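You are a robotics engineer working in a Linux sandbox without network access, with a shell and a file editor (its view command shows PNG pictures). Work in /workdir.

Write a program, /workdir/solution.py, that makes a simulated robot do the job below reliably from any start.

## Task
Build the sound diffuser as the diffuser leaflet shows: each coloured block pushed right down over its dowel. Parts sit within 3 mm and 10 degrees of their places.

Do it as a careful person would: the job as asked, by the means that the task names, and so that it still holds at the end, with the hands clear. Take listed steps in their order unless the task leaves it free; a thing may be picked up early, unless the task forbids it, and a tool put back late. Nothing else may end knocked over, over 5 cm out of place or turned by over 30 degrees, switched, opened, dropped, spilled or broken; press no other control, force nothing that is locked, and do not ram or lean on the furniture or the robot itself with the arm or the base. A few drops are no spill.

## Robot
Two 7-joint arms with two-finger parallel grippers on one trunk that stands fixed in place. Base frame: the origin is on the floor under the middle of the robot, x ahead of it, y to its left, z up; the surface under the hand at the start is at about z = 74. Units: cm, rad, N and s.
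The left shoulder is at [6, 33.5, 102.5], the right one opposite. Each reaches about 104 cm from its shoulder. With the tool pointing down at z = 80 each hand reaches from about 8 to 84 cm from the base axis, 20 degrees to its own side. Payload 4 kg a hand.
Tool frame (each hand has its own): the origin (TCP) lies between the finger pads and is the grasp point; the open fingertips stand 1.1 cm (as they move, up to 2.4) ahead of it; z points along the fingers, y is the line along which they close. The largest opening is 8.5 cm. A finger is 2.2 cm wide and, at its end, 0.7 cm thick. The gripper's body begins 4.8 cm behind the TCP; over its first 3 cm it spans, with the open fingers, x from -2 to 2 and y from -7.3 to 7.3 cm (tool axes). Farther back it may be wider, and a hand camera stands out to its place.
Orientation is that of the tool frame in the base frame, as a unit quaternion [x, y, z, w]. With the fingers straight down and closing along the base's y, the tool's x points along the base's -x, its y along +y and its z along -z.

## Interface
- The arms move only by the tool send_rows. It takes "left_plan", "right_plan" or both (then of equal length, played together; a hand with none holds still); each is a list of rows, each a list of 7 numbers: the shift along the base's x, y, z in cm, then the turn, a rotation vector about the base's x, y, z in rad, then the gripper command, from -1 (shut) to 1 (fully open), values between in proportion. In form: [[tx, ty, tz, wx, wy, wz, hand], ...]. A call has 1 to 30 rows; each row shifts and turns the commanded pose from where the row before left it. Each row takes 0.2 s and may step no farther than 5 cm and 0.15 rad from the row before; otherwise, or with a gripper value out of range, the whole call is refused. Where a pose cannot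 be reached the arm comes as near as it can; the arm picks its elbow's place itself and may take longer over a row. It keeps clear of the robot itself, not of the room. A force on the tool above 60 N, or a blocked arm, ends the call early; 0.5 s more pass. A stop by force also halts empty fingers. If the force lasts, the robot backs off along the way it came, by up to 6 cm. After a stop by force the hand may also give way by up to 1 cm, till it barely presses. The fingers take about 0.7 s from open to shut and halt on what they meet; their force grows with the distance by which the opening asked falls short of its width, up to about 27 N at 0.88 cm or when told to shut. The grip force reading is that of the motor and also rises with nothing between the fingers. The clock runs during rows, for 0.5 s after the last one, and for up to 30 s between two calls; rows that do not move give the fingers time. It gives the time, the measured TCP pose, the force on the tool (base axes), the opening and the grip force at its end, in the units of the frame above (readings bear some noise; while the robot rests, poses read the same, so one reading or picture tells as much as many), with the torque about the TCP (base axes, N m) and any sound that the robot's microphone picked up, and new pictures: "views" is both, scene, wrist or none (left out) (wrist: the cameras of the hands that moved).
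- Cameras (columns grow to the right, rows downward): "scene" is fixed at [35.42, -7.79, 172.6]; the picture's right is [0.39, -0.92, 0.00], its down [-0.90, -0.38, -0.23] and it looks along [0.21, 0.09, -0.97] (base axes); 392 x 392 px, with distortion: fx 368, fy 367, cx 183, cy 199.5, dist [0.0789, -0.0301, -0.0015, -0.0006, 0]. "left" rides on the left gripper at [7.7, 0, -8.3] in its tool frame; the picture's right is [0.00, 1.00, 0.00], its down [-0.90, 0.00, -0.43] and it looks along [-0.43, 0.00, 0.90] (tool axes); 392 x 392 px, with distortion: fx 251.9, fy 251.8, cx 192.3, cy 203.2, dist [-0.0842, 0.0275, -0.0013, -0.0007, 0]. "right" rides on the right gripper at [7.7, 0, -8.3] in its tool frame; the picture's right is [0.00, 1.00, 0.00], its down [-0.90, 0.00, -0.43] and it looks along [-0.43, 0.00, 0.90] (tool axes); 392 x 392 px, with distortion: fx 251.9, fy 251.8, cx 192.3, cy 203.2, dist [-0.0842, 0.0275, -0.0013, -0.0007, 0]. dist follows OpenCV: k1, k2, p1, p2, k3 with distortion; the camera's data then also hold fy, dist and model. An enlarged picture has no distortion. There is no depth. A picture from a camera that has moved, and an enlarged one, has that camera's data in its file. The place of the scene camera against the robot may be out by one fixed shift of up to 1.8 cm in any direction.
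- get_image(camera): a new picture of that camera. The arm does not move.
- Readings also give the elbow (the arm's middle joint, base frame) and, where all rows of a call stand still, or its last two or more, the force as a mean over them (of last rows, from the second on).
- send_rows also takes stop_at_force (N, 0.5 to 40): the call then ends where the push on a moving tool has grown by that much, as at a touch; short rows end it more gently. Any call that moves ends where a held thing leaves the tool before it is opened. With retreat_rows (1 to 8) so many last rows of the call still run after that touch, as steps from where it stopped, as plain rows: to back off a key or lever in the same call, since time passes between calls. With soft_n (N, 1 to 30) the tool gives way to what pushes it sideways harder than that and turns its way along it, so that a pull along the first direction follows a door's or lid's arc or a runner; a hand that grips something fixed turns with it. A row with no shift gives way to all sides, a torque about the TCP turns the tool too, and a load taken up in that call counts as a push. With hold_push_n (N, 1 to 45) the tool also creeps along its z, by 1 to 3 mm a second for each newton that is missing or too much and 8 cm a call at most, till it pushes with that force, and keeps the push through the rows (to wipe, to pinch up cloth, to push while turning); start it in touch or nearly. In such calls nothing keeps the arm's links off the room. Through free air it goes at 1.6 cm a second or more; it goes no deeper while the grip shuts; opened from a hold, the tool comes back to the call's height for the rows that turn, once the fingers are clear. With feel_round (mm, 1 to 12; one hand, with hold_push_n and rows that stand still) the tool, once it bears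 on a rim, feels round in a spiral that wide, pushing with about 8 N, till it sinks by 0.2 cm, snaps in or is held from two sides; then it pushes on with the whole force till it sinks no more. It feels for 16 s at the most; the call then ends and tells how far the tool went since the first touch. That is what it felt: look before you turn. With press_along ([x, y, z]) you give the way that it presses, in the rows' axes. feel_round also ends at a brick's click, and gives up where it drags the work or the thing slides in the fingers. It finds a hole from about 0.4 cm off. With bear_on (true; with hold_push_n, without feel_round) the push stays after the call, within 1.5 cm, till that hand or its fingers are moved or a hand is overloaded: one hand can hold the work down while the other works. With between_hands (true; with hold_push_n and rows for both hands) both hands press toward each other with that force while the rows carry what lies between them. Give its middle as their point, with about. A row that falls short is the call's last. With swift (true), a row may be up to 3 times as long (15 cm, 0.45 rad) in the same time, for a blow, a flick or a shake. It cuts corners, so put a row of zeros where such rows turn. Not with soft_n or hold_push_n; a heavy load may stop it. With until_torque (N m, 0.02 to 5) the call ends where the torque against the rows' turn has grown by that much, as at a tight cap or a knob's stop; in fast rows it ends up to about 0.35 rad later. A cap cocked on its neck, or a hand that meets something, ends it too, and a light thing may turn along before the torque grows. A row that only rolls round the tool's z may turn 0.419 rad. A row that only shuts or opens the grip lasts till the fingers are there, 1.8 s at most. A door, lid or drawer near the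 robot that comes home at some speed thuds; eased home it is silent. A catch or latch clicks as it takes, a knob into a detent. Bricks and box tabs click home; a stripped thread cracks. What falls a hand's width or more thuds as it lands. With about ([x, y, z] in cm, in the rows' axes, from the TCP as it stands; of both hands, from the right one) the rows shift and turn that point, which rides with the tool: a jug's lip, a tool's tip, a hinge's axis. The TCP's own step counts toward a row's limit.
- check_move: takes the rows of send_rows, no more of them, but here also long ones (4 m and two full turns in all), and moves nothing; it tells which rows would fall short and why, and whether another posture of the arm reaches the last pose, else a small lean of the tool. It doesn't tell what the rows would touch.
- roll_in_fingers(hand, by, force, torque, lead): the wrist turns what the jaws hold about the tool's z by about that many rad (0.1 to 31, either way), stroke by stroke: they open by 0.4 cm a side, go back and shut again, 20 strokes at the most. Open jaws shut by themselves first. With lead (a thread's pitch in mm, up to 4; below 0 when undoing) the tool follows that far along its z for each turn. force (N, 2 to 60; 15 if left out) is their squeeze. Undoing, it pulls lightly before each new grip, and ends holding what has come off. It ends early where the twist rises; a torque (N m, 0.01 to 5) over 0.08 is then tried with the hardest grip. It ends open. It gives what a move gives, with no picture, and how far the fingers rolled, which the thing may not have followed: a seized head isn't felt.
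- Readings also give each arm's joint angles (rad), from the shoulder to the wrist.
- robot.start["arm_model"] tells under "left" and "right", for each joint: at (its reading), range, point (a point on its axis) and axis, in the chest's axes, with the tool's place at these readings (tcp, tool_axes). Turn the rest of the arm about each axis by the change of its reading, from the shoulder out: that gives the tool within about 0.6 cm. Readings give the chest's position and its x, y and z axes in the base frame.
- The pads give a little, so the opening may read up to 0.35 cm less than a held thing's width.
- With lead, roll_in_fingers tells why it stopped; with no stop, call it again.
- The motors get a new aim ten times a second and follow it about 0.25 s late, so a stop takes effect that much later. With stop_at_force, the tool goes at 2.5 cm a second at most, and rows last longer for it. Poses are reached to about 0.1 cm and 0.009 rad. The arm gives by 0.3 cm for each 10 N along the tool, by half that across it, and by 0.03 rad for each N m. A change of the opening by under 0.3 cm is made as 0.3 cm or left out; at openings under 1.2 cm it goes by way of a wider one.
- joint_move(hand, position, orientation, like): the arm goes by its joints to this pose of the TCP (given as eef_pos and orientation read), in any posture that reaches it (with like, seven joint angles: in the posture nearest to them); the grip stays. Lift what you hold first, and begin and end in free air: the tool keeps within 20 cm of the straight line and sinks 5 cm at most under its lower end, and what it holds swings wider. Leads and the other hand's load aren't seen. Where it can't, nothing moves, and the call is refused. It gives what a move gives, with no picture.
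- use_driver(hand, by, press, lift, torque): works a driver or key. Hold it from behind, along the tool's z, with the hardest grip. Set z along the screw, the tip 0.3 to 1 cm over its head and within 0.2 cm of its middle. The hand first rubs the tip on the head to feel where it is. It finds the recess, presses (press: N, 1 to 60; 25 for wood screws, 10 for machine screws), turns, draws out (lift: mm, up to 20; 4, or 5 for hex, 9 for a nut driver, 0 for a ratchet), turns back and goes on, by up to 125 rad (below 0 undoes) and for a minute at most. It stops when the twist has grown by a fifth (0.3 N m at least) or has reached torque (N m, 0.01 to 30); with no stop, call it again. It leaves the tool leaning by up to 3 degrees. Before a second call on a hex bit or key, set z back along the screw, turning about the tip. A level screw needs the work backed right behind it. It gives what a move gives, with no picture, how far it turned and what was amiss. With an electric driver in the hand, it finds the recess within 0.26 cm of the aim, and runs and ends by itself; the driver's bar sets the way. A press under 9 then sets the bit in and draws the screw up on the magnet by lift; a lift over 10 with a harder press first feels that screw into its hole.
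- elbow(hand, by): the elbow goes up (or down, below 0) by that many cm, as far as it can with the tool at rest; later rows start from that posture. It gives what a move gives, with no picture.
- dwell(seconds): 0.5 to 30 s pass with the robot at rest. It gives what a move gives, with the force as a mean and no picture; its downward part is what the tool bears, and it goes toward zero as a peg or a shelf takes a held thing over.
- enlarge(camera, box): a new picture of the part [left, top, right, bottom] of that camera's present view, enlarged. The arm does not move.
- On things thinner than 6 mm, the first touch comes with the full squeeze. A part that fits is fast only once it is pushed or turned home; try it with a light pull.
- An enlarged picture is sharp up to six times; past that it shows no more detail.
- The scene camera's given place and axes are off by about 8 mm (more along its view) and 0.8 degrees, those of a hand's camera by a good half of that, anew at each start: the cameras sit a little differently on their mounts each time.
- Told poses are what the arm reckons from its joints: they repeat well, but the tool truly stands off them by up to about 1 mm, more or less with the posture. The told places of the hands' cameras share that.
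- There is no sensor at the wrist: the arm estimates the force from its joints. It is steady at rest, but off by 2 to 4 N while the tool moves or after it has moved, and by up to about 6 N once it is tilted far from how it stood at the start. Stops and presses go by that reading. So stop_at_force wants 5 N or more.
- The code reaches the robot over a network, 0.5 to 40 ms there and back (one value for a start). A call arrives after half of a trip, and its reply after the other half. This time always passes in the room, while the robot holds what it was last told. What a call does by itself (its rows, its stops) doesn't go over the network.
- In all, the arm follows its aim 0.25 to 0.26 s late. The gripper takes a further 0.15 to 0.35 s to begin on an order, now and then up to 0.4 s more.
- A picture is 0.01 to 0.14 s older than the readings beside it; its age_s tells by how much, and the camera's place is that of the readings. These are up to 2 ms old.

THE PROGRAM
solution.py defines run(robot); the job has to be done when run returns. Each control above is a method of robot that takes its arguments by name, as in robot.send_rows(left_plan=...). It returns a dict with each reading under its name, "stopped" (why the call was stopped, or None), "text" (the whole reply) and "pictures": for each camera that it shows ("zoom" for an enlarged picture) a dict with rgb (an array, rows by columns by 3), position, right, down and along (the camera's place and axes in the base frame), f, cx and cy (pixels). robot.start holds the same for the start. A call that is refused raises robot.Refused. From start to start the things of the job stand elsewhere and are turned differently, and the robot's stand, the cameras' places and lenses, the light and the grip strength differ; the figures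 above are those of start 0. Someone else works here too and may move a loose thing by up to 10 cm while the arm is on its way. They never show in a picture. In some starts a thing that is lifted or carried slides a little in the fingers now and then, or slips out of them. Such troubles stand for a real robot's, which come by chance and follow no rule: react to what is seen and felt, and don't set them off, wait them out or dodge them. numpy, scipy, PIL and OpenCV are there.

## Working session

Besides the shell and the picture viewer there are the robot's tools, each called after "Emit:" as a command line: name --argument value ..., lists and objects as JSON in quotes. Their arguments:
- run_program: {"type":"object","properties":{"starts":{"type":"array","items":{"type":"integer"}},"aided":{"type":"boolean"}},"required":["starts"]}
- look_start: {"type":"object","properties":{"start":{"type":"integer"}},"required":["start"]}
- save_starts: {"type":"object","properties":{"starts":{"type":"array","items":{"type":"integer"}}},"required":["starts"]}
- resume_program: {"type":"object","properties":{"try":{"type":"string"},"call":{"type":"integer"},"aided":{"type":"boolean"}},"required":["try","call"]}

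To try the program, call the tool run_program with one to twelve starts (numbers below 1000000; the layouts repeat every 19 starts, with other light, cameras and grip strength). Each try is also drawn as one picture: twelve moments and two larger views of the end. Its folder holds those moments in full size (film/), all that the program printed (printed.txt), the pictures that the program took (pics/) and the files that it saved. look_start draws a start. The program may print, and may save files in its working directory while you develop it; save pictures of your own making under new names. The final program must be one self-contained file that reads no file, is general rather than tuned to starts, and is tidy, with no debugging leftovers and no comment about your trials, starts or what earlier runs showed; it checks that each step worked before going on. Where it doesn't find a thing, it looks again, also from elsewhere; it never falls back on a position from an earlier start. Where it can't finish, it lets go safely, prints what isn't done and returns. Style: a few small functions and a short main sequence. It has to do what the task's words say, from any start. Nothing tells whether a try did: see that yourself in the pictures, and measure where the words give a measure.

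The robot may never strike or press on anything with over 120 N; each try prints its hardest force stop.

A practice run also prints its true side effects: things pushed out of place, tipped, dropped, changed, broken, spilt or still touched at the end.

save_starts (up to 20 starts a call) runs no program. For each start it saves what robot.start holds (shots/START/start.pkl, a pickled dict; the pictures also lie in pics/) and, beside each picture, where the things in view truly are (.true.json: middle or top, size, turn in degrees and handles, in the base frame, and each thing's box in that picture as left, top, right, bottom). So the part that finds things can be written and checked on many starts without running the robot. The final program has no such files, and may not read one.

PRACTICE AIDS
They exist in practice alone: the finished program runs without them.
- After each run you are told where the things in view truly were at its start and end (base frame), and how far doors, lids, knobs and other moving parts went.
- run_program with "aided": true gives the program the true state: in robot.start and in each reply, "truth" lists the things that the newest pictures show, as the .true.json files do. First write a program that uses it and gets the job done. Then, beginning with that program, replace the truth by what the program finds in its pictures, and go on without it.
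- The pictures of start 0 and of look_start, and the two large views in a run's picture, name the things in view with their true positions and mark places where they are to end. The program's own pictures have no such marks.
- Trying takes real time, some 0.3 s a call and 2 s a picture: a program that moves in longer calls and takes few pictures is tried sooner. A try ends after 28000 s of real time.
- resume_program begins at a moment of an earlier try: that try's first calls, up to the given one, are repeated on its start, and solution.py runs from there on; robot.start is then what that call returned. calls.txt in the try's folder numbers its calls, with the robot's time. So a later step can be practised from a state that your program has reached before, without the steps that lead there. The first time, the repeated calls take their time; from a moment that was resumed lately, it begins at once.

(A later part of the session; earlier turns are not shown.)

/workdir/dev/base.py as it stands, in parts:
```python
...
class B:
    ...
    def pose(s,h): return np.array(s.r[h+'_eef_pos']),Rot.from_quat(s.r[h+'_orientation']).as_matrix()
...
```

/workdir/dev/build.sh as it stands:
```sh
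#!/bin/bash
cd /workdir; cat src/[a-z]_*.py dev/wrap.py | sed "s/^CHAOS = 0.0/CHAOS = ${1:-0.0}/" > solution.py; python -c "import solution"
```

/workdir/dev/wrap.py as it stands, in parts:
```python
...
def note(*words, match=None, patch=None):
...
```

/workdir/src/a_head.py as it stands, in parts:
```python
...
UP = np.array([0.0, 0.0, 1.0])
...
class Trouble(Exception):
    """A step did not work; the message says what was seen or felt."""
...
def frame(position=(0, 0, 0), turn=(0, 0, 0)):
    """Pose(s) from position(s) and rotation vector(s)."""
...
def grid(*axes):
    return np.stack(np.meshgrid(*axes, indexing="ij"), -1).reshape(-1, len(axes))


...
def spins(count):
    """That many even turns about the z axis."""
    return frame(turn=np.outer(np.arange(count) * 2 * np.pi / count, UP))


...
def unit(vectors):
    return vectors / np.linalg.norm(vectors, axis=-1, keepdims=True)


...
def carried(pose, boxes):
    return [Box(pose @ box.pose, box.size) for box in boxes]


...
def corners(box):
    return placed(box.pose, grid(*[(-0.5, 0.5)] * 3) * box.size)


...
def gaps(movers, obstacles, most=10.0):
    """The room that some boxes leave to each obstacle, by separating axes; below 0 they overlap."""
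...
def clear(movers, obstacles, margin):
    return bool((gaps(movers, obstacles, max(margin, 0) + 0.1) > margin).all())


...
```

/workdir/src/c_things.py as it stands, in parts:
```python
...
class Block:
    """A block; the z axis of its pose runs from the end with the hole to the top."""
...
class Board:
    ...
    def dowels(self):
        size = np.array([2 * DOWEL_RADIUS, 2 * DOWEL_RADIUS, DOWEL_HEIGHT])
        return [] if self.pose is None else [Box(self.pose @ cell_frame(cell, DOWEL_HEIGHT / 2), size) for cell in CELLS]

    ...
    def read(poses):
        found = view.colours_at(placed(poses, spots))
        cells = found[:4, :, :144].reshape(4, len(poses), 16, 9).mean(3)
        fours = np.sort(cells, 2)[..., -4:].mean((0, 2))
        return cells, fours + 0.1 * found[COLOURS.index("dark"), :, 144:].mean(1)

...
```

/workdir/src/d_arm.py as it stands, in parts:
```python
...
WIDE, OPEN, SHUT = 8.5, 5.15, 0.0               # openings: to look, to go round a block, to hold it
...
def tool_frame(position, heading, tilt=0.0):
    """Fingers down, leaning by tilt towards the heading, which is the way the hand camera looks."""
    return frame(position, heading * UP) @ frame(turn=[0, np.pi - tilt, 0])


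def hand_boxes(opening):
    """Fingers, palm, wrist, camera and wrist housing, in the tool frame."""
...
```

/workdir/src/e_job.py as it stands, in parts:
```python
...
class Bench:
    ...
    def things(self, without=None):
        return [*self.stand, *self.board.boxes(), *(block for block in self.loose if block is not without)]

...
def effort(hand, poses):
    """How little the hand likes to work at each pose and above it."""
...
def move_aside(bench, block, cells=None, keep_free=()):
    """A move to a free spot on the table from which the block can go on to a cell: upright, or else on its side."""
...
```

```bash
cd /workdir; sed -n 290,570p src/e_job.py; cat dev/lib.py; cat dev/t7.py
```

```text
            if cost < best.cost:
                blocked = np.minimum(room, gaps(carried(picks[grip], body), others)) < MARGIN
                best = Move(cost, bench.hands[side], block, grip, goals[goal], cell, list(itertools.compress(others, blocked)))
    return best


def seats(bench, cell):
    """The four poses in which the cell's block may sit."""
    return bench.board.pose @ cell_frame(cell, HEIGHT[bench.plan[cell]] / 2) @ spins(4)


def onward_cost(bench, colour, starts, ends):
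    """For each start, roughly what it would cost to bring a block on from there to one of the ends."""
    costs = [effort(hand, starts[:, None] @ GRIPS[colour]) + effort(hand, ends[:, None] @ GRIPS[colour]).min(0) for hand in bench.hands]
    return np.min(costs, (0, 2)).clip(0, 40)


def move_aside(bench, block, cells=None, keep_free=()):
    """A move to a free spot on the table from which the block can go on to a cell: upright, or else on its side."""
    spots = level_frames(np.arange(34, 63, 4.0), np.arange(-24, 25, 4.0), TABLE, [0])
    things = [*bench.things(), *keep_free, *padded(carried(bench.board.pose, [Board.PLATE]), 3)]
    room = gaps(things, [Box(spot, np.array([0, 0, 20])) for spot in spots])
    spots = spots[np.argsort(np.abs(spots[:, 1, 3]) / 10 - room)[:16]]
    spots = (spots[:, None] @ spins(12)).reshape(-1, 4, 4)
    upright = raised(spots, block.size[2] / 2)
    ends = np.concatenate([seats(bench, cell) for cell in cells or bench.empty_cells(block.colour)])
    move = best_move(bench, block, upright, later=onward_cost(bench, block.colour, upright, ends))
    if not move.hand:
        lying = (raised(spots, SIDE / 2)[:, None] @ frame(turn=[0, np.pi / 2, 0]) @ spins(4)).reshape(-1, 4, 4)
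        move = best_move(bench, block, lying, later=onward_cost(bench, block.colour, lying, upright))
    return move


def next_move(bench):
    """The move that comes next. Blocks are matched to cells so that all stay within reach."""
    cells = bench.due_cells()
    blocks = [block for block in bench.loose if block.colour == bench.plan[cells[0]]]
    if not blocks:
        raise Trouble(f"no loose {bench.plan[cells[0]]} block is found")
    moves = [[best_move(bench, block, seats(bench, cell), cell) for cell in cells] for block in blocks]
    pairs = zip(*linear_sum_assignment([[move.cost for move in row] for row in moves]))
    move = min((moves[i][j] for i, j in pairs), key=lambda move: move.cost)
    if not move.hand:
        move = move_aside(bench, move.block, [move.cell])
    for _ in range(3):
        if move.blockers:
            swept = [box for pose in (move.block.pose, move.goal) for box in carried(pose @ move.hold, hand_boxes(OPEN))]
            move = min((move_aside(bench, block, keep_free=swept) for block in move.blockers), key=lambda move: move.cost)
    return move


def best_shove(bench, block):
    """The hand, and its poses before and after, that best push a block out to where it can be gripped."""
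    others = [box for box in [*bench.things(without=block), *bench.board.dowels()]]
    tools = np.array([tool_frame([0, 0, 0], 0) @ spin @ frame(-2.4 * UP) for spin in spins(12)])
    tools = (frame(turn=np.radians(grid([0, -20, 20], [0, -15, -30], [0]))) [:, None] @ tools).reshape(-1, 4, 4)
    best, room = (np.inf, None, None, None), np.minimum(gaps([block], others), 0) - 0.3
    for way in spins(16)[:, :3, 0] @ frame(turn=np.arctan2(*block.pose[1::-1, 2]) * UP)[:3, :3].T:
        path = [Block(block.colour, frame(length * way) @ block.pose) for length in (2, 4, 6)]
        if (gaps(path, others) < room).any():
            continue
        behind = (corners(block) @ -way).max() + block.pose[:3, 3] @ way + 2.2
        starts = frame(block.pose[:3, 3] - behind * way - 0.6 * UP) @ tools
        ends = frame(8 * way) @ starts
        later = np.linalg.norm(path[-1].pose[:2, 3] - [45, 0]) + crowding(gaps(padded(path[-1:], 1.5), others)) / 2
        for hand in bench.hands:
            costs = later + (effort(hand, starts) + effort(hand, ends)) / 4
            for k in np.argsort(costs):
                if costs[k] < best[0] and clear([box for length in (0, 4, 8) for box in carried(frame(length * way) @ starts[k], hand_boxes(SHUT))], others, 0.3) \
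                        and clear(carried(starts[k], hand_boxes(SHUT)), [block], 0.1):
                    best = (costs[k], hand, starts[k], ends[k])
    return best[1:]


# ---------------------------------------------------------------- moving a block

def grasp_pose(move, back=0.0):
    """The tool's pose on the block, or that far back on the steepest way that runs along the jaws."""
    grasp = move.block.pose @ move.hold
    return frame(back * unit(UP - grasp[2, 1] * grasp[:3, 1])) @ grasp


def approach(bench, move):
    """Bring the hand over the block and look; tells whether the move still suits what is seen."""
    hand, block = move.hand, move.block
    bench.park(but=hand)
    place = move.goal @ move.hold
    if not hand.can_reach([grasp_pose(move, 6), grasp_pose(move), raised(place, 12), place]):
        block.ruled_out.add((hand, move.grip))
        return False
    hand.opening = OPEN
    hand.travel(grasp_pose(move, 6), bench.obstacles())
    view = hand.look()
    if recheck_blocks(bench, [view], block.pose[:3, 3]).get(block, 1) < 0.3:
        raise Trouble(f"the {block.colour} block is not where it was")
    if not block.looked_over and block.hole_end(view) == 1:
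        look_for_hole(bench, block)
        return False
    return clear(carried(grasp_pose(move), hand.boxes()), [other for other in bench.loose if other is not block], MARGIN - 0.1)


def pick(bench, move):
    hand, block = move.hand, move.block
    hand.move(at_least(grasp_pose(move, 3), hand.aim[2, 3]))
    hand.move(grasp_pose(move, 3))
    if hand.lower(grasp_pose(move)) > 0.3:
        raise Trouble(f"the fingers met something above the {block.colour} block")
    hand.set_fingers(SHUT)
    if not hand.gripping:
        raise Trouble(f"the fingers missed the {block.colour} block")
    hand.load = Block(block.colour, inverse(move.hold))
    bench.loose.remove(block)


def measure_load(hand, view):
    """Correct the pose that the block has between the fingers."""
    held = Block(hand.load.colour, hand.pose @ hand.load.pose)
    match = held.match_near([view], np.array([0.7, 0.08, 0.6, 0, 0.12, 0]), np.array([0.2, 0.2, 0.1, 0.005, 0.03, 0.005]), hand.pose[:3, :3])
    note("load", step_between(hand.load.pose, inverse(hand.pose) @ match.pose).round(3), match=match)
    if match.score < 0.25:
        raise Trouble(f"the {held.colour} block is not seen between the fingers")
    hand.load.pose = inverse(hand.pose) @ match.pose


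def hover(bench, hand, target):
    """Hold the block just above the target, or as near as the things round it allow, and look."""
    hand.travel(raised(target @ inverse(hand.load.pose), DOWEL_HEIGHT + 1), bench.obstacles(), floor=hand.aim[2, 3])
    view = hand.look()
    measure_load(hand, view)
    return view.hidden_by(carried(hand.pose, [hand.load]))


def push_down(hand, target):
    """Lower the block onto the target and press it there; gives how far above the target it stays."""
    height = (target @ inverse(hand.load.pose))[2, 3]
    return hand.lower(raised(hand.aim, height - 0.5 - hand.aim[2, 3])) - 0.5


def try_beside(hand, target):
    """Lift the block off the dowel and try round that spot till it goes down; gives what push_down gives."""
    middle = raised(hand.aim, 0.7)
    for offset in 0.18 * spins(6)[[0, 3, 1, 4, 2, 5], :3, 0]:
        hand.send([at_least(hand.aim, middle[2, 3]), frame(offset) @ middle])
        left = push_down(hand, target)
        note("beside", round(left, 2), offset.round(2))
        if left < 0.6:
            break
    return left


def release(hand):
    hand.set_fingers(OPEN)
    hand.move(raised(hand.aim, 3))
    hand.move(at_least(raised(hand.aim, 3), TRAVEL_Z))


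def seat(bench, move):
    """Push the held block down over the cell's dowel, let go and check that it sits."""
    hand, board, colour = move.hand, bench.board, move.block.colour
    local = inverse(board.pose) @ move.goal
    for attempt in range(6):
        if not track_board(bench, hover(bench, hand, board.pose @ local)):
            raise Trouble("the board is not where it was")
        goal = at_least(board.pose @ local @ inverse(hand.load.pose), hand.aim[2, 3])
        if np.linalg.norm(step_between(hand.aim, goal) * [1, 1, 0, 10, 10, 10]) > 0.8:
            continue
        hand.move(goal)
        left = push_down(hand, board.pose @ local)
        note("lowered", round(left, 2), step_between(goal, hand.pose).round(3))
        if 0.6 < left < 1.6 and attempt == 1:
            left = try_beside(hand, board.pose @ local)
        elif 0.6 < left and attempt > 1:
            hand.feel_for_dowel()
            left = push_down(hand, board.pose @ local)
            note("felt", round(left, 2), step_between(goal, hand.pose).round(3))
        if left < 0.6:
            break
    else:
        raise Trouble(f"the {colour} block does not go over its dowel")
    release(hand)
    view = hand.look()
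    track_board(bench, view.hidden_by([Block(colour, board.pose @ local)]))
    check_cell(bench, [view], move.cell)
    if move.cell not in board.seated:
        raise Trouble(f"the {colour} block does not sit in its cell")


def set_down(bench, move):
    """Put the held block down on the table."""
    hand = move.hand
    hover(bench, hand, move.goal)
    hand.move(at_least(move.goal @ inverse(hand.load.pose), hand.aim[2, 3]))
    if push_down(hand, raised(move.goal, -0.2)) > 0.7:
        raise Trouble(f"the {move.block.colour} block does not come to rest on the table")
    release(hand)
    bench.loose.append(Block(move.block.colour, move.goal))


def shove(bench, block):
    """Push a block that no hand can grip some way along with the shut fingertips, and see where it ends up."""
    hand, start, end = best_shove(bench, block)
    if not hand:
        raise Trouble(f"no hand can get at the {block.colour} block")
    note("SHOVE", hand.side, block.colour, start[:3, 3].round(1), end[:3, 3].round(1))
    bench.park(but=hand)
    hand.opening = SHUT
    hand.travel(raised(start, 8), bench.obstacles())
    if hand.lower(start) < 1:
        hand.lower(end)
    hand.move(nudged(hand.aim, 0.1 * step_between(end, start)))
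    hand.move(at_least(hand.aim, SAFE_Z))
    bench.mishap = end[:3, 3]
    take_stock(bench)


def abandon_move(bench):
    """Put down what the hand holds, on the table if possible, and lift it clear."""
    move, hand = bench.move, bench.move.hand
    bench.move, bench.mishap = None, hand.pose[:3, 3]
    with suppress(Trouble):
        hand.send([hand.aim] * 3)
        if hand.load:
            spot_board(bench)
            move.block.ruled_out = set(itertools.product(bench.hands, range(len(GRIPS[move.block.colour])))) - {(hand, move.grip)}
            aside = move_aside(bench, move.block)
            if aside.hand:
                set_down(bench, aside)
    with suppress(Trouble):
        if hand.load:
            hand.lower(raised(hand.aim, -30))
    hand.set_fingers(OPEN)
    with suppress(Trouble):
        hand.move(at_least(hand.aim, SAFE_Z))


def build(bench):
    """Seat the blocks that are due, one after another, then look the whole build over."""
    for _ in range(40):
        if not bench.due_cells():
            survey(bench, bench.board.pose[:3, 3], CELLS)
            if not bench.due_cells():
                return
        move = next_move(bench)
        if not move.hand or move.blockers:
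            shove(bench, move.block)
            continue
        bench.move = move
        note("MOVE", move.hand.side, move.block.colour, move.cell, round(move.cost, 1), round(np.degrees(np.arccos(-move.hold[2, 2]))))
        if approach(bench, move):
            pick(bench, move)
            (seat if move.cell else set_down)(bench, move)
        bench.move = None
    raise Trouble("the moves lead nowhere")


def run(robot):
    bench = Bench(robot)
    for _ in range(14):
        try:
            if not bench.ready:
                set_up(bench)
            take_stock(bench)
            build(bench)
            break
        except Trouble as trouble:
            print(trouble)
            if bench.move:
                abandon_move(bench)
    with suppress(Trouble):
        bench.park()
    empty = [cell for cell in CELLS if cell not in bench.board.seated]
    print(f"not done: no block sits in these cells (column, row): {empty}" if empty else "the diffuser is built")
import sys,time,json,pickle,glob,os
exec(''.join(open(f).read() for f in sorted(glob.glob('/workdir/src/[a-z]_*.py'))+['/workdir/dev/wrap.py']))
STATE['out']=sys.stdout; print=plain_print
np.set_printoptions(suppress=True,precision=3,linewidth=200)
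def yaw(p): return np.degrees(np.arctan2(p[1,0],p[0,0]))
def maps(v):
    pal=np.array([[255,220,0],[255,0,0],[0,200,200],[255,255,255],[160,90,30],[60,0,120]],float)
    c=np.einsum('khw,kc->hwc',v.colours,pal).clip(0,255)
    e=np.dstack([(v.edges.min(0)==0)*255.]*3)
    return np.hstack([v.rgb,c,e]).astype(np.uint8)
def draw(im,v,shape,pose,col=(0,255,0),k=2):
    P=placed(pose,shape.points); f=((turned(pose,shape.faces)*(v.eye-P)[:,None]).sum(2)>0).any(1)&v.locate(P)[3]
    for u in v.project(P[f])[0]: cv2.circle(im,tuple(np.round((u+.5)*k-.5).astype(int).tolist()),1,col,-1)
def big(v,k=2): return cv2.resize(v.rgb.astype(np.uint8),None,fx=k,fy=k,interpolation=cv2.INTER_CUBIC)
def show(im,f='/tmp/a.png'): cv2.imwrite(f,np.ascontiguousarray(im[...,::-1]))
def truth_of(s):
    th={}
    for c in ['scene','left','right']:
        for t in json.load(open(f'/workdir/shots/{s}/pics/000_{c}.true.json'))['things']: th[(t['name'],tuple(t['centre']))]=t
    return list(th.values())
sys.path.insert(0,'/workdir/dev')
from replay import snapshots,folder
class R: pass
def restore(sn):
    b=Bench.__new__(Bench); b.board=Board(); b.board.pose=sn['board']; b.board.seated={c:Block(*k) for c,k in sn['seated'].items()}
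    b.loose=[Block(*k) for k in sn['loose']]; b.stand=[Box(*x) for x in sn['stand']]; b.plan=sn['plan']
    h=Hand.__new__(Hand); h.pose,h.mount,h.tint,h.opening,h.side=sn['pose'],sn['mount'],sn['tint'],sn['opening'],sn['side']; h.load=sn['load'] and Block(sn['load'][0],sn['load'][1].copy())
    STATE['truth']=sn['truth'] or []; STATE['n']=sn['n']
    return b,h,View(sn['pic'],h.tint,h.mount).hidden_by(carried(h.pose,hand_boxes(SIDE if h.load else h.opening)))
def tile(ims,cols):
    ims=list(ims); ims+=[ims[0]*0]*(-len(ims)%cols)
    return np.vstack([np.hstack(ims[i:i+cols]) for i in range(0,len(ims),cols)])
# a fallen block near its own place, the lower colours seated: does the planner get it home?
exec(open('/workdir/dev/lib.py').read())
tot={}
for s in map(int,sys.argv[1:]):
    rng=np.random.default_rng(s)
    r=R(); r.start=pickle.load(open(f'/workdir/shots/{s%19}/start.pkl','rb')); b=Bench(r)
    d,b.plan,_=read_plan(View(r.start['pictures']['scene'],b.tint)); b.stand=stand_boxes(d); all_=[]
    for t in truth_of(s%19):
        if 'board' in t['name']: b.board.pose=frame([*t['centre'][:2],75.2],np.radians(t['yaw'])*UP)
        elif 'block' in t['name']: c=t['name'].split()[0]; all_.append((c,frame([*t['centre'][:2],74+HEIGHT[c]/2],np.radians(t['yaw'])*UP)))
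    for h in b.hands: h.aim=h.home
    for k,(c,p0) in [q for q in enumerate(all_) if q[1][0] in ('white','teal')]*2:
        b.board.seated={cell:Block(b.plan[cell],cell_frame(cell,HEIGHT[b.plan[cell]]/2)) for cell in CELLS if HEIGHT[b.plan[cell]]<HEIGHT[c]}
        b.loose=[Block(*q) for j,q in enumerate(all_) if j!=k and (HEIGHT[q[0]]>HEIGHT[c])]
        kind=rng.random()<0.85 or c=='white'
        for _ in range(200):
            p=frame([*(p0[:2,3]+rng.normal(size=2)*4),74+(2 if kind else HEIGHT[c]/2)],rng.uniform(0,6.3)*UP)@frame(turn=[0,np.pi/2 if kind else np.pi,0])
            if clear([Block(c,p)],b.things(),0): break
        b.loose.append(Block(c,p)); n=0; out=[]; err=None
        try:
            while n<9:
                m=next_move(b); n+=1
                if not m.hand or m.blockers:
                    t0=time.time(); h,a,e=best_shove(b,m.block)
                    if not h: raise Trouble('no shove')
                    w=(e-a)[:3,3]*0.75; m.block.pose=frame(w)@m.block.pose; out.append(f'shove{w[:2].round()}{time.time()-t0:.0f}s'); continue
                b.loose.remove(m.block); out.append(m.block.colour[0]+('S' if m.cell else 'u' if m.goal[2,2]>.9 else 'l'))
                if m.cell: break
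                b.loose.append(Block(m.block.colour,m.goal))
            else: err='loop'
        except Trouble as e: err=str(e)
        tot.setdefault(c,[]).append(n if not err else 99)
        if err or any('shove' in o for o in out):
            blk=Block(c,p); picks=p@GRIPS[c]; ef=np.min([effort(h,picks) for h in b.hands],0); ok=np.flatnonzero(np.isfinite(ef)); body=hand_boxes(OPEN)
            print(s,c,p[:2,3].round(),'axis',p[:2,2].round(1),err,out,'reach',len(ok),'stand-ok',sum(clear(carried(picks[g],body),padded(b.stand,.5),.15) for g in ok),'board-ok',sum(clear(carried(picks[g],body),b.board.boxes(),.15) for g in ok),flush=True)
for c in tot: print(c,np.unique(tot[c],return_counts=True))
```

```bash
cd /workdir; python - <<'E'
import re
s=open('src/e_job.py').read()
a=s.index('def best_shove'); b=s.index('# ---------------------------------------------------------------- moving a block')
new='''def pushes(bench, block):
    """Ways to push a block along the table with the shut fingertips: (cost, hand, tool's start, shift of the block)."""
    others, body = [*bench.things(without=block), *bench.board.dowels()], hand_boxes(SHUT)
    leans = frame(turn=np.radians(grid([0, -20, 20], [0, -15, -30, -45], [0])))
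    tools = (leans[:, None] @ tool_frame([0, 0, 0], 0) @ spins(12) @ frame(-2.4 * UP)).reshape(-1, 4, 4)
    room, axis = np.minimum(gaps([block], others), 0) - 0.3, np.arctan2(*block.pose[1::-1, 2])
    for way, length in itertools.product((frame(turn=axis * UP) @ spins(8))[:, :3, 0], (4, 8, 13)):
        path = frame(np.outer(np.linspace(0, length + 2, 5), way))
        if (gaps([Block(block.colour, step @ block.pose) for step in path[1:4]], others) < room).any():
            continue
        behind = (corners(block) @ -way).max() + block.pose[:3, 3] @ way + 2
        starts = frame(block.pose[:3, 3] - behind * way - 0.6 * UP) @ tools
        costs = np.array([effort(hand, starts) + effort(hand, path[-1] @ starts) for hand in bench.hands])
        for side, k in zip(*np.unravel_index(np.argsort(costs, axis=None)[:np.isfinite(costs).sum()], costs.shape)):
            if clear(carried(starts[k], body), [block], 0.1) and all(clear(carried(step @ starts[k], body), others, 0.3) for step in path):
                yield costs[side, k], bench.hands[side], starts[k], length * way
                break


def best_shove(bench, block):
    """The push that leaves the block where it is easiest to take: hand, tool's start and tool's end."""
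    def total(push):
        trial, shoved = copy.copy(bench), Block(block.colour, frame(push[3]) @ block.pose)
        trial.loose = [shoved if other is block else other for other in bench.loose]
        return push[0] / 4 + move_aside(trial, shoved).cost + np.linalg.norm(shoved.pose[:2, 3] - [45, 0])

    options = list(pushes(bench, block))
    if not options:
        raise Trouble(f"no hand can get at the {block.colour} block")
    _, hand, start, shift = min(options, key=total)
    return hand, start, frame(shift + 2 * unit(shift)) @ start


'''
s=s[:a]+new+s[b:]
s=s.replace('''    if not hand:
        raise Trouble(f"no hand can get at the {block.colour} block")
    note("SHOVE"''','''    note("SHOVE"''')
open('src/e_job.py','w').write(s)
t=open('dev/t7.py').read()
t=t.replace("w=(e-a)[:3,3]*0.75;","w=(e-a)[:3,3]; w-=2*unit(w);")
open('dev/t7.py','w').write(t)
E
(timeout 560 python dev/t7.py 0 1 2 3 4 5 6 7 8 > /tmp/o1 2>&1 &  timeout 560 python dev/t7.py 9 10 11 12 13 14 15 16 17 18 > /tmp/o2 2>&1; wait); cat /tmp/o1 /tmp/o2
```

```text
0 white [77. 15.] axis [-0.1  1. ] None ['shove[-0.  4.]0s', 'wS'] reach 4 stand-ok 0 board-ok 4
1 teal [78. 10.] axis [ 0. -1.] no hand can get at the teal block ['shove[ 0. -8.]0s', 'shove[ 0. -4.]0s'] reach 1 stand-ok 0 board-ok 1
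1 teal [76. 10.] axis [ 0. -1.] None ['shove[-0. 13.]1s', 'tl', 'tS'] reach 4 stand-ok 0 board-ok 4
1 white [72.  1.] axis [ 0.8 -0.6] None ['shove[-1.  4.]1s', 'wl', 'wS'] reach 5 stand-ok 5 board-ok 0
2 white [78.  4.] axis [ 0.2 -1. ] no hand can get at the white block ['shove[ 1. -4.]0s'] reach 4 stand-ok 0 board-ok 4
3 white [ 81. -26.] axis [ 0.1 -1. ] no hand can get at the white block ['shove[-1. 13.]1s'] reach 0 stand-ok 0 board-ok 0
4 white [74. 18.] axis [0.2 1. ] None ['shove[-6. -5.]1s', 'wS'] reach 3 stand-ok 3 board-ok 0
5 white [73. 11.] axis [1.  0.1] no hand can get at the white block [] reach 6 stand-ok 6 board-ok 0
6 white [79. 33.] axis [0.4 0.9] None ['shove[ -5. -12.]2s', 'wl', 'wS'] reach 4 stand-ok 0 board-ok 4
8 teal [81. -9.] axis [-0.  1.] no hand can get at the teal block ['shove[-0.  4.]0s'] reach 0 stand-ok 0 board-ok 0
teal (array([ 1,  2,  3, 99]), array([26, 41,  3,  2]))
white (array([ 1,  2,  3, 99]), array([23, 26,  2,  3]))
9 teal [ 78. -14.] axis [ 0.2 -1. ] None ['shove[-11.   7.]1s', 'tS'] reach 2 stand-ok 0 board-ok 2
9 white [78. 32.] axis [-0.1  1. ] None ['shove[ -8. -10.]1s', 'wS'] reach 0 stand-ok 0 board-ok 0
11 teal [77. -1.] axis [-0.2  1. ] no hand can get at the teal block [] reach 3 stand-ok 0 board-ok 3
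11 white [ 78. -20.] axis [0.2 1. ] no hand can get at the white block ['shove[1. 4.]0s'] reach 4 stand-ok 0 board-ok 4
13 white [ 75. -13.] axis [-1.  -0.2] no hand can get at the white block [] reach 6 stand-ok 6 board-ok 0
14 teal [76. 10.] axis [-0.2 -1. ] no hand can get at the teal block [] reach 3 stand-ok 3 board-ok 0
14 white [ 80. -23.] axis [ 0.1 -1. ] no hand can get at the white block ['shove[3. 3.]1s'] reach 0 stand-ok 0 board-ok 0
14 white [ 80. -20.] axis [ 0.3 -0.9] no hand can get at the white block [] reach 2 stand-ok 2 board-ok 0
15 white [84. 22.] axis [0. 1.] loop ['shove[ -0. -13.]2s', 'shove[-0. -4.]0s', 'shove[0. 4.]0s', 'shove[-0. -4.]1s', 'shove[0. 4.]0s', 'shove[-0. -4.]0s', 'shove[0. 4.]0s', 'shove[-0. -4.]0s', 'shove[0. 4.]0s'] reach 0 stand-ok 0 board-ok 0
16 white [77. 14.] axis [-0.4 -0.9] None ['shove[-1.  4.]0s', 'wS'] reach 1 stand-ok 1 board-ok 0
17 white [77. 19.] axis [0.3 0.9] None ['shove[-4.  7.]1s', 'wl', 'wS'] reach 2 stand-ok 2 board-ok 0
17 white [ 74. -15.] axis [-0.3  1. ] no hand can get at the white block ['shove[4. 1.]1s'] reach 4 stand-ok 4 board-ok 0
18 white [75. 17.] axis [-0.1 -1. ] None ['shove[-6. -5.]2s', 'wl', 'wS'] reach 2 stand-ok 2 board-ok 0
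teal (array([ 1,  2,  3, 99]), array([29, 44,  5,  2]))
white (array([ 1,  2,  3, 99]), array([23, 29,  2,  6]))
```

```bash
cd /workdir; dev/build.sh
```

```text
(no output)
```

Emit:
run_program --starts '[7,10,2,9,13,15,16,17,18]' --aided true

```text
start 7: the program ran to its end; ended at 720 s after 431 calls; force stops 0; side effects: none; picture: runs/010_start7/film.png
truly, at the start (base frame, cm): diffuser backboard middle [66.0, -1.4, 75.3], turned -85.0 degrees; yellow block middle [44.1, 17.7, 75.2], turned -67.0 degrees; yellow block middle [52.8, 18.8, 75.2], turned -119.0 degrees; yellow block middle [51.8, -18.6, 75.2], turned -83.0 degrees; yellow block middle [52.3, -24.7, 75.2], turned -178.0 degrees; red block middle [65.1, 29.4, 76.5], turned -1.0 degrees; red block middle [47.4, 3.1, 76.5], turned -105.0 degrees; red block middle [58.7, -21.0, 76.5], turned -99.0 degrees; red block middle [64.9, -25.2, 76.5], turned -172.0 degrees; teal block middle [67.9, 22.4, 77.7], turned -91.0 degrees; teal block middle [68.8, 15.5, 77.7], turned -84.0 degrees; teal block middle [70.9, -17.3, 77.7], turned -106.0 degrees; teal block middle [72.0, -26.7, 77.7], turned -69.0 degrees; white block middle [75.4, 24.6, 79.0], turned -71.0 degrees; white block middle [76.4, 15.5, 79.0], turned -106.0 degrees; white block middle [77.5, -19.4, 79.0], turned -106.0 degrees
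truly, at the end (base frame, cm): diffuser backboard middle [64.6, -2.6, 75.3], turned -84.0 degrees; yellow block middle [63.1, -0.7, 76.4], turned -85.0 degrees; yellow block middle [70.9, 4.3, 76.4], turned -83.0 degrees; yellow block middle [67.6, -4.4, 76.4], turned -84.0 degrees; yellow block middle [59.8, -9.4, 76.4], turned -84.0 degrees; red block middle [58.5, 3.0, 77.7], turned -84.0 degrees; red block middle [63.5, -4.8, 77.7], turned -84.0 degrees; red block middle [67.2, -0.2, 77.7], turned -84.0 degrees; red block middle [72.2, -8.0, 77.7], turned -173.0 degrees; teal block middle [62.6, 3.4, 78.9], turned -84.0 degrees; teal block middle [71.3, 0.2, 78.9], turned -84.0 degrees; teal block middle [68.1, -8.5, 78.9], turned -84.0 degrees; teal block middle [59.4, -5.3, 78.9], turned 6.0 degrees; white block middle [58.9, -1.1, 80.2], turned -84.0 degrees; white block middle [66.7, 3.9, 80.2], turned -84.0 degrees; white block middle [71.8, -3.9, 80.2], turned -84.0 degrees
99s the fingers missed the yellow block
239s the board is not where it was
720s the diffuser is built
done 720.1 cpu 58 calls 432

start 10: the program ran to its end; ended at 671 s after 415 calls; force stops 0; side effects: none; picture: runs/010_start10/film.png
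truly, at the start (base frame, cm): diffuser backboard middle [66.5, -1.3, 75.3], turned -91.0 degrees; yellow block middle [45.5, 23.1, 75.2], turned -114.0 degrees; yellow block middle [44.6, -0.6, 75.2], turned -94.0 degrees; yellow block middle [54.5, -18.0, 75.2], turned 175.0 degrees; yellow block middle [49.7, -26.1, 75.2], turned -91.0 degrees; red block middle [59.9, 22.5, 76.5], turned -99.0 degrees; red block middle [50.0, 5.3, 76.5], turned -91.0 degrees; red block middle [61.0, -17.9, 76.5], turned -105.0 degrees; red block middle [59.2, -28.1, 76.5], turned -118.0 degrees; teal block middle [69.6, 26.5, 77.7], turned -74.0 degrees; teal block middle [66.5, 17.6, 77.7], turned -77.0 degrees; teal block middle [67.8, -16.8, 77.7], turned -112.0 degrees; teal block middle [74.3, -27.1, 77.7], turned -66.0 degrees; white block middle [76.2, 22.8, 79.0], turned 16.0 degrees; white block middle [77.1, 15.8, 79.0], turned -74.0 degrees; white block middle [75.9, -16.6, 79.0], turned -83.0 degrees
truly, at the end (base frame, cm): diffuser backboard middle [66.4, -1.3, 75.3], turned -91.0 degrees; yellow block middle [73.5, 4.8, 76.4], turned -91.0 degrees; yellow block middle [65.1, 0.8, 76.4], turned -1.0 degrees; yellow block middle [60.8, -7.5, 76.4], turned 179.0 degrees; yellow block middle [69.1, -3.5, 76.4], turned -91.0 degrees; red block middle [69.2, 0.7, 77.7], turned -91.0 degrees; red block middle [61.0, 5.0, 77.7], turned -91.0 degrees; red block middle [65.0, -3.4, 77.7], turned -92.0 degrees; red block middle [73.2, -7.7, 77.7], turned -91.0 degrees; teal block middle [73.3, 0.6, 78.9], turned -1.0 degrees; teal block middle [65.1, 4.9, 78.9], turned -91.0 degrees; teal block middle [60.8, -3.3, 78.9], turned -91.0 degrees; teal block middle [69.0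, -7.6, 78.9], turned -2.0 degrees; white block middle [60.9, 0.9, 80.2], turned -1.0 degrees; white block middle [69.3, 4.8, 80.2], turned -91.0 degrees; white block middle [73.3, -3.6, 80.2], turned -92.0 degrees
94s the fingers missed the yellow block
382s the teal block slipped out of the fingers
671s the diffuser is built
done 670.8 cpu 56 calls 416

start 2: the program ran to its end; ended at 526 s after 327 calls; force stops 0; side effects: none; picture: runs/010_start2/film.png
truly, at the start (base frame, cm): diffuser backboard middle [48.2, 0.3, 75.3], turned -90.0 degrees; yellow block middle [53.1, 30.3, 75.2], turned 149.0 degrees; yellow block middle [55.5, 13.3, 75.2], turned -88.0 degrees; yellow block middle [48.5, -16.8, 75.2], turned -63.0 degrees; yellow block middle [51.5, -28.7, 75.2], turned -79.0 degrees; red block middle [49.9, 20.5, 76.5], turned 156.0 degrees; red block middle [62.6, 1.0, 76.5], turned -89.0 degrees; red block middle [68.8, -18.4, 76.5], turned -126.0 degrees; red block middle [60.7, -19.5, 76.5], turned -92.0 degrees; teal block middle [62.6, 22.0, 77.7], turned -79.0 degrees; teal block middle [67.1, 10.7, 77.7], turned -114.0 degrees; teal block middle [66.6, -5.5, 77.7], turned 161.0 degrees; teal block middle [75.8, -22.3, 77.7], turned -95.0 degrees; white block middle [74.8, 23.7, 79.0], turned -75.0 degrees; white block middle [77.0, 2.6, 79.0], turned -64.0 degrees; white block middle [75.9, -8.7, 79.0], turned -109.0 degrees
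truly, at the end (base frame, cm): diffuser backboard middle [48.0, 0.2, 75.3], turned -90.0 degrees; yellow block middle [46.6, 2.3, 76.4], turned 89.0 degrees; yellow block middle [54.9, 6.4, 76.4], turned -91.0 degrees; yellow block middle [42.4, -6.0, 76.4], turned -91.0 degrees; yellow block middle [50.8, -1.9, 76.4], turned -90.0 degrees; red block middle [42.5, 6.4, 77.7], turned 180.0 degrees; red block middle [50.8, 2.3, 77.7], turned 179.0 degrees; red block middle [54.9, -6.1, 77.7], turned -90.0 degrees; red block middle [46.6, -1.9, 77.7], turned -91.0 degrees; teal block middle [46.6, 6.4, 78.9], turned -91.0 degrees; teal block middle [42.4, -1.9, 78.9], turned 180.0 degrees; teal block middle [55.0, 2.2, 78.9], turned 180.0 degrees; teal block middle [50.7, -6.1, 78.9], turned -90.0 degrees; white block middle [42.5, 2.2, 80.2], turned -90.0 degrees; white block middle [50.8, 6.4, 80.2], turned -90.0 degrees; white block middle [54.9, -1.9, 80.2], turned -91.0 degrees
526s the diffuser is built
done 526.3 cpu 38 calls 328

start 9: the program ran to its end; ended at 567 s after 349 calls; force stops 0; side effects: none; picture: runs/010_start9/film.png
truly, at the start (base frame, cm): diffuser backboard middle [44.2, 10.2, 75.3], turned -90.0 degrees; yellow block middle [45.7, 33.3, 75.2], turned -102.0 degrees; yellow block middle [59.8, 21.9, 75.2], turned -82.0 degrees; yellow block middle [49.5, -5.0, 75.2], turned -76.0 degrees; yellow block middle [49.6, -13.8, 75.2], turned -93.0 degrees; red block middle [63.2, 39.0, 76.5], turned 95.0 degrees; red block middle [64.6, 12.2, 76.5], turned 16.0 degrees; red block middle [64.0, -6.7, 76.5], turned -111.0 degrees; red block middle [58.2, -13.5, 76.5], turned -103.0 degrees; teal block middle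 [60.3, 28.9, 77.7], turned -85.0 degrees; teal block middle [70.2, 27.3, 77.7], turned -113.0 degrees; teal block middle [75.7, -0.8, 77.7], turned -84.0 degrees; teal block middle [68.1, -17.0, 77.7], turned -105.0 degrees; white block middle [82.4, 36.6, 79.0], turned 64.0 degrees; white block middle [77.1, 20.3, 79.0], turned -118.0 degrees; white block middle [62.5, 4.4, 79.0], turned -118.0 degrees
truly, at the end (base frame, cm): diffuser backboard middle [43.9, 10.2, 75.3], turned -90.0 degrees; yellow block middle [42.5, 12.3, 76.4], turned -90.0 degrees; yellow block middle [50.8, 16.4, 76.4], turned 180.0 degrees; yellow block middle [46.6, 8.1, 76.4], turned -90.0 degrees; yellow block middle [38.4, 3.9, 76.4], turned -90.0 degrees; red block middle [38.3, 16.3, 77.7], turned 0.0 degrees; red block middle [46.6, 12.3, 77.7], turned -90.0 degrees; red block middle [50.9, 4.0, 77.7], turned -89.0 degrees; red block middle [42.6, 8.1, 77.7], turned -89.0 degrees; teal block middle [42.4, 16.4, 78.9], turned -90.0 degrees; teal block middle [38.3, 8.0, 78.9], turned -180.0 degrees; teal block middle [50.8, 12.3, 78.9], turned -89.0 degrees; teal block middle [46.7, 4.0, 78.9], turned -89.0 degrees; white block middle [46.6, 16.4, 80.2], turned -90.0 degrees; white block middle [38.4, 12.2, 80.2], turned 90.0 degrees; white block middle [50.8, 8.1, 80.2], turned -180.0 degrees
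567s the diffuser is built
done 567.2 cpu 37 calls 350

start 13: the program ran to its end; ended at 541 s after 340 calls; force stops 0; side effects: none; picture: runs/010_start13/film.png
truly, at the start (base frame, cm): diffuser backboard middle [61.2, -3.1, 75.3], turned -90.0 degrees; yellow block middle [45.0, 16.3, 75.2], turned -101.0 degrees; yellow block middle [53.4, 15.7, 75.2], turned -70.0 degrees; yellow block middle [43.6, -4.2, 75.2], turned -67.0 degrees; yellow block middle [55.7, -33.1, 75.2], turned 16.0 degrees; red block middle [58.1, 27.1, 76.5], turned -107.0 degrees; red block middle [66.7, 16.0, 76.5], turned -42.0 degrees; red block middle [61.6, -16.9, 76.5], turned -87.0 degrees; red block middle [49.3, -23.1, 76.5], turned 148.0 degrees; teal block middle [67.7, 23.2, 77.7], turned -71.0 degrees; teal block middle [76.4, 5.1, 77.7], turned -71.0 degrees; teal block middle [68.4, -18.2, 77.7], turned -82.0 degrees; teal block middle [69.2, -26.3, 77.7], turned -67.0 degrees; white block middle [74.7, 23.4, 79.0], turned 157.0 degrees; white block middle [76.7, 15.5, 79.0], turned -99.0 degrees; white block middle [75.7, -8.7, 79.0], turned -104.0 degrees
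truly, at the end (base frame, cm): diffuser backboard middle [61.1, -3.1, 75.3], turned -90.0 degrees; yellow block middle [59.8, -1.0, 76.4], turned -90.0 degrees; yellow block middle [68.1, 3.2, 76.4], turned -91.0 degrees; yellow block middle [55.6, -9.3, 76.4], turned -90.0 degrees; yellow block middle [63.9, -5.1, 76.4], turned 89.0 degrees; red block middle [55.6, 3.2, 77.7], turned 179.0 degrees; red block middle [63.9, -1.0, 77.7], turned -91.0 degrees; red block middle [68.1, -9.3, 77.7], turned -91.0 degrees; red block middle [59.8, -5.1, 77.7], turned 180.0 degrees; teal block middle [59.8, 3.2, 78.9], turned -90.0 degrees; teal block middle [68.1, -1.0, 78.9], turned -90.0 degrees; teal block middle [63.9, -9.3, 78.9], turned -90.0 degrees; teal block middle [55.6, -5.1, 78.9], turned 0.0 degrees; white block middle [64.0, 3.1, 80.2], turned 89.0 degrees; white block middle [55.6, -1.0, 80.2], turned -91.0 degrees; white block middle [68.1, -5.1, 80.2], turned -90.0 degrees
541s the diffuser is built
done 540.9 cpu 37 calls 341

start 15: the program ran to its end; ended at 687 s after 438 calls; force stops 0; side effects: none; picture: runs/010_start15/film.png
truly, at the start (base frame, cm): diffuser backboard middle [53.9, 4.1, 75.3], turned -167.0 degrees; yellow block middle [47.0, 25.9, 75.2], turned -60.0 degrees; yellow block middle [57.6, 19.7, 75.2], turned -92.0 degrees; yellow block middle [56.5, -14.3, 75.2], turned -88.0 degrees; yellow block middle [56.9, -22.1, 75.2], turned -21.0 degrees; red block middle [62.7, 31.3, 76.5], turned -97.0 degrees; red block middle [72.1, 17.1, 76.5], turned -67.0 degrees; red block middle [71.6, -16.1, 76.5], turned -92.0 degrees; red block middle [63.1, -11.5, 76.5], turned -77.0 degrees; teal block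 middle [73.6, 31.6, 77.7], turned -93.0 degrees; teal block middle [72.8, 8.0, 77.7], turned 69.0 degrees; teal block middle [70.7, -2.7, 77.7], turned -154.0 degrees; teal block middle [73.4, -23.2, 77.7], turned -49.0 degrees; white block middle [77.9, 24.7, 79.0], turned -86.0 degrees; white block middle [83.7, 7.5, 79.0], turned -102.0 degrees; white block middle [80.1, -6.4, 79.0], turned -40.0 degrees
truly, at the end (base frame, cm): diffuser backboard middle [53.8, 4.1, 75.3], turned -167.0 degrees; yellow block middle [46.5, 8.1, 76.4], turned -77.0 degrees; yellow block middle [55.6, 5.9, 76.4], turned -77.0 degrees; yellow block middle [61.4, -1.3, 76.4], turned -77.0 degrees; yellow block middle [52.4, 0.9, 76.4], turned 13.0 degrees; red block middle [51.5, 5.0, 77.7], turned -168.0 degrees; red block middle [58.7, 10.9, 77.7], turned -77.0 degrees; red block middle [56.5, 1.8, 77.7], turned -77.0 degrees; red block middle [49.3, -4.1, 77.7], turned -77.0 degrees; teal block middle [50.6, 9.0, 78.9], turned -167.0 degrees; teal block middle [59.6, 6.8, 78.9], turned 103.0 degrees; teal block middle [57.4, -2.2, 78.9], turned -167.0 degrees; teal block middle [48.4, 0.0, 78.9], turned 103.0 degrees; white block middle [54.7, 9.9, 80.2], turned -78.0 degrees; white block middle [60.5, 2.7, 80.2], turned -77.0 degrees; white block middle [47.4, 4.1, 80.2], turned 103.0 degrees
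91s the yellow block slipped out of the fingers
138s the fingers missed the yellow block
573s the white block slipped out of the fingers
687s the diffuser is built
done 687.2 cpu 62 calls 439

start 16: the program ran to its end; ended at 548 s after 348 calls; force stops 0; side effects: none; picture: runs/010_start16/film.png
truly, at the start (base frame, cm): diffuser backboard middle [62.9, -1.0, 75.3], turned 87.0 degrees; yellow block middle [42.2, 20.2, 75.2], turned -89.0 degrees; yellow block middle [47.5, 5.0, 75.2], turned -116.0 degrees; yellow block middle [45.4, -9.6, 75.2], turned -105.0 degrees; yellow block middle [49.4, -18.2, 75.2], turned -149.0 degrees; red block middle [59.5, 27.2, 76.5], turned -97.0 degrees; red block middle [58.2, 19.0, 76.5], turned -73.0 degrees; red block middle [66.4, -17.1, 76.5], turned -120.0 degrees; red block middle [60.4, -28.9, 76.5], turned -103.0 degrees; teal block middle [69.8, 30.6, 77.7], turned 46.0 degrees; teal block middle [66.7, 17.6, 77.7], turned -100.0 degrees; teal block middle [77.0, -14.7, 77.7], turned -76.0 degrees; teal block middle [67.1, -27.8, 77.7], turned -63.0 degrees; white block middle [77.5, 23.8, 79.0], turned -64.0 degrees; white block middle [75.6, 15.7, 79.0], turned -105.0 degrees; white block middle [74.6, -22.3, 79.0], turned -101.0 degrees
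truly, at the end (base frame, cm): diffuser backboard middle [62.7, -1.0, 75.3], turned 87.0 degrees; yellow block middle [68.6, 4.8, 76.4], turned -94.0 degrees; yellow block middle [60.1, 1.2, 76.4], turned -94.0 degrees; yellow block middle [55.4, -6.9, 76.4], turned -94.0 degrees; yellow block middle [64.0, -3.2, 76.4], turned 177.0 degrees; red block middle [64.2, 0.9, 77.7], turned -93.0 degrees; red block middle [56.2, 5.6, 77.7], turned -94.0 degrees; red block middle [67.8, -7.6, 77.7], turned -94.0 degrees; red block middle [59.8, -3.0, 77.7], turned -94.0 degrees; teal block middle [55.7, -2.7, 78.9], turned -3.0 degrees; teal block middle [60.4, 5.3, 78.9], turned -93.0 degrees; teal block middle [68.3, 0.7, 78.9], turned -94.0 degrees; teal block middle [63.7, -7.4, 78.9], turned -4.0 degrees; white block middle [64.5, 5.1, 80.2], turned -93.0 degrees; white block middle [68.1, -3.5, 80.2], turned -94.0 degrees; white block middle [55.9, 1.5, 80.2], turned -94.0 degrees
548s the diffuser is built
done 547.5 cpu 37 calls 349

start 17: the program ran to its end; ended at 759 s after 460 calls; force stops 0; side effects: none; picture: runs/010_start17/film.png
truly, at the start (base frame, cm): diffuser backboard middle [67.0, 0.2, 75.3], turned 89.0 degrees; yellow block middle [43.7, 22.9, 75.2], turned -142.0 degrees; yellow block middle [42.6, 4.4, 75.2], turned -78.0 degrees; yellow block middle [50.3, -11.4, 75.2], turned 147.0 degrees; yellow block middle [43.3, -19.4, 75.2], turned -58.0 degrees; red block middle [66.3, 24.8, 76.5], turned -90.0 degrees; red block middle [57.5, 18.2, 76.5], turned -97.0 degrees; red block middle [58.8, -15.4, 76.5], turned -104.0 degrees; red block middle [58.4, -28.3, 76.5], turned -118.0 degrees; teal block middle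 [72.2, 23.6, 77.7], turned -12.0 degrees; teal block middle [67.2, 13.4, 77.7], turned -79.0 degrees; teal block middle [67.0, -14.5, 77.7], turned -115.0 degrees; teal block middle [66.0, -25.1, 77.7], turned -94.0 degrees; white block middle [78.5, 21.7, 79.0], turned -87.0 degrees; white block middle [74.0, 13.9, 79.0], turned -93.0 degrees; white block middle [74.2, -14.7, 79.0], turned -83.0 degrees
truly, at the end (base frame, cm): diffuser backboard middle [66.8, 0.2, 75.3], turned 89.0 degrees; yellow block middle [64.1, 2.3, 76.4], turned 179.0 degrees; yellow block middle [68.2, -1.9, 76.4], turned -92.0 degrees; yellow block middle [59.8, -5.9, 76.4], turned 178.0 degrees; yellow block middle [72.5, 6.3, 76.4], turned -91.0 degrees; red block middle [68.3, 2.2, 77.7], turned -91.0 degrees; red block middle [60.0, 6.5, 77.7], turned -91.0 degrees; red block middle [64.0, -1.8, 77.7], turned -92.0 degrees; red block middle [72.2, -6.2, 77.7], turned -91.0 degrees; teal block middle [64.2, 6.5, 78.9], turned -1.0 degrees; teal block middle [72.4, 2.1, 78.9], turned 179.0 degrees; teal block middle [68.0, -6.1, 78.9], turned -92.0 degrees; teal block middle [59.8, -1.7, 78.9], turned -92.0 degrees; white block middle [68.4, 6.3, 80.2], turned -91.0 degrees; white block middle [59.9, 2.4, 80.2], turned -91.0 degrees; white block middle [63.9, -6.0, 80.2], turned -92.0 degrees
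349s the teal block slipped out of the fingers
504s the white block slipped out of the fingers
632s the left hand did not get where it should: None
759s the diffuser is built
done 759.1 cpu 67 calls 461

start 18: the program ran to its end; ended at 743 s after 453 calls; force stops 0; side effects: none; picture: runs/010_start18/film.png
truly, at the start (base frame, cm): diffuser backboard middle [65.0, -2.3, 75.3], turned -94.0 degrees; yellow block middle [54.4, 26.3, 75.2], turned -69.0 degrees; yellow block middle [40.5, 6.5, 75.2], turned -99.0 degrees; yellow block middle [51.2, -21.5, 75.2], turned -97.0 degrees; yellow block middle [39.7, -26.4, 75.2], turned 172.0 degrees; red block middle [61.4, 28.9, 76.5], turned -38.0 degrees; red block middle [58.7, 13.7, 76.5], turned -98.0 degrees; red block middle [48.3, -5.7, 76.5], turned -81.0 degrees; red block middle [66.8, -33.3, 76.5], turned -81.0 degrees; teal block middle [66.5, 21.8, 77.7], turned -91.0 degrees; teal block middle [65.4, 15.2, 77.7], turned -74.0 degrees; teal block middle [69.9, -16.9, 77.7], turned -77.0 degrees; teal block middle [59.8, -22.8, 77.7], turned -99.0 degrees; white block middle [73.5, 23.4, 79.0], turned -80.0 degrees; white block middle [77.6, 17.0, 79.0], turned -105.0 degrees; white block middle [77.7, -17.2, 79.0], turned -109.0 degrees
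truly, at the end (base frame, cm): diffuser backboard middle [64.9, -2.2, 75.3], turned -94.0 degrees; yellow block middle [72.3, 3.6, 76.4], turned -94.0 degrees; yellow block middle [63.7, 0.0, 76.4], turned -94.0 degrees; yellow block middle [67.5, -4.4, 76.4], turned -94.0 degrees; yellow block middle [59.0, -8.0, 76.4], turned 176.0 degrees; red block middle [59.8, 4.5, 77.7], turned 176.0 degrees; red block middle [67.8, -0.3, 77.7], turned -95.0 degrees; red block middle [63.4, -4.2, 77.7], turned -94.0 degrees; red block middle [71.4, -8.9, 77.7], turned -4.0 degrees; teal block middle [63.9, 4.1, 78.9], turned -94.0 degrees; teal block middle [59.2, -3.9, 78.9], turned 176.0 degrees; teal block middle [67.3, -8.6, 78.9], turned -94.0 degrees; teal block middle [71.9, -0.6, 78.9], turned 86.0 degrees; white block middle [59.6, 0.2, 80.2], turned -94.0 degrees; white block middle [68.1, 3.9, 80.2], turned -94.0 degrees; white block middle [71.7, -4.7, 80.2], turned -94.0 degrees
269s the red block slipped out of the fingers
386s the teal block slipped out of the fingers
743s the diffuser is built
done 742.7 cpu 57 calls 454
```

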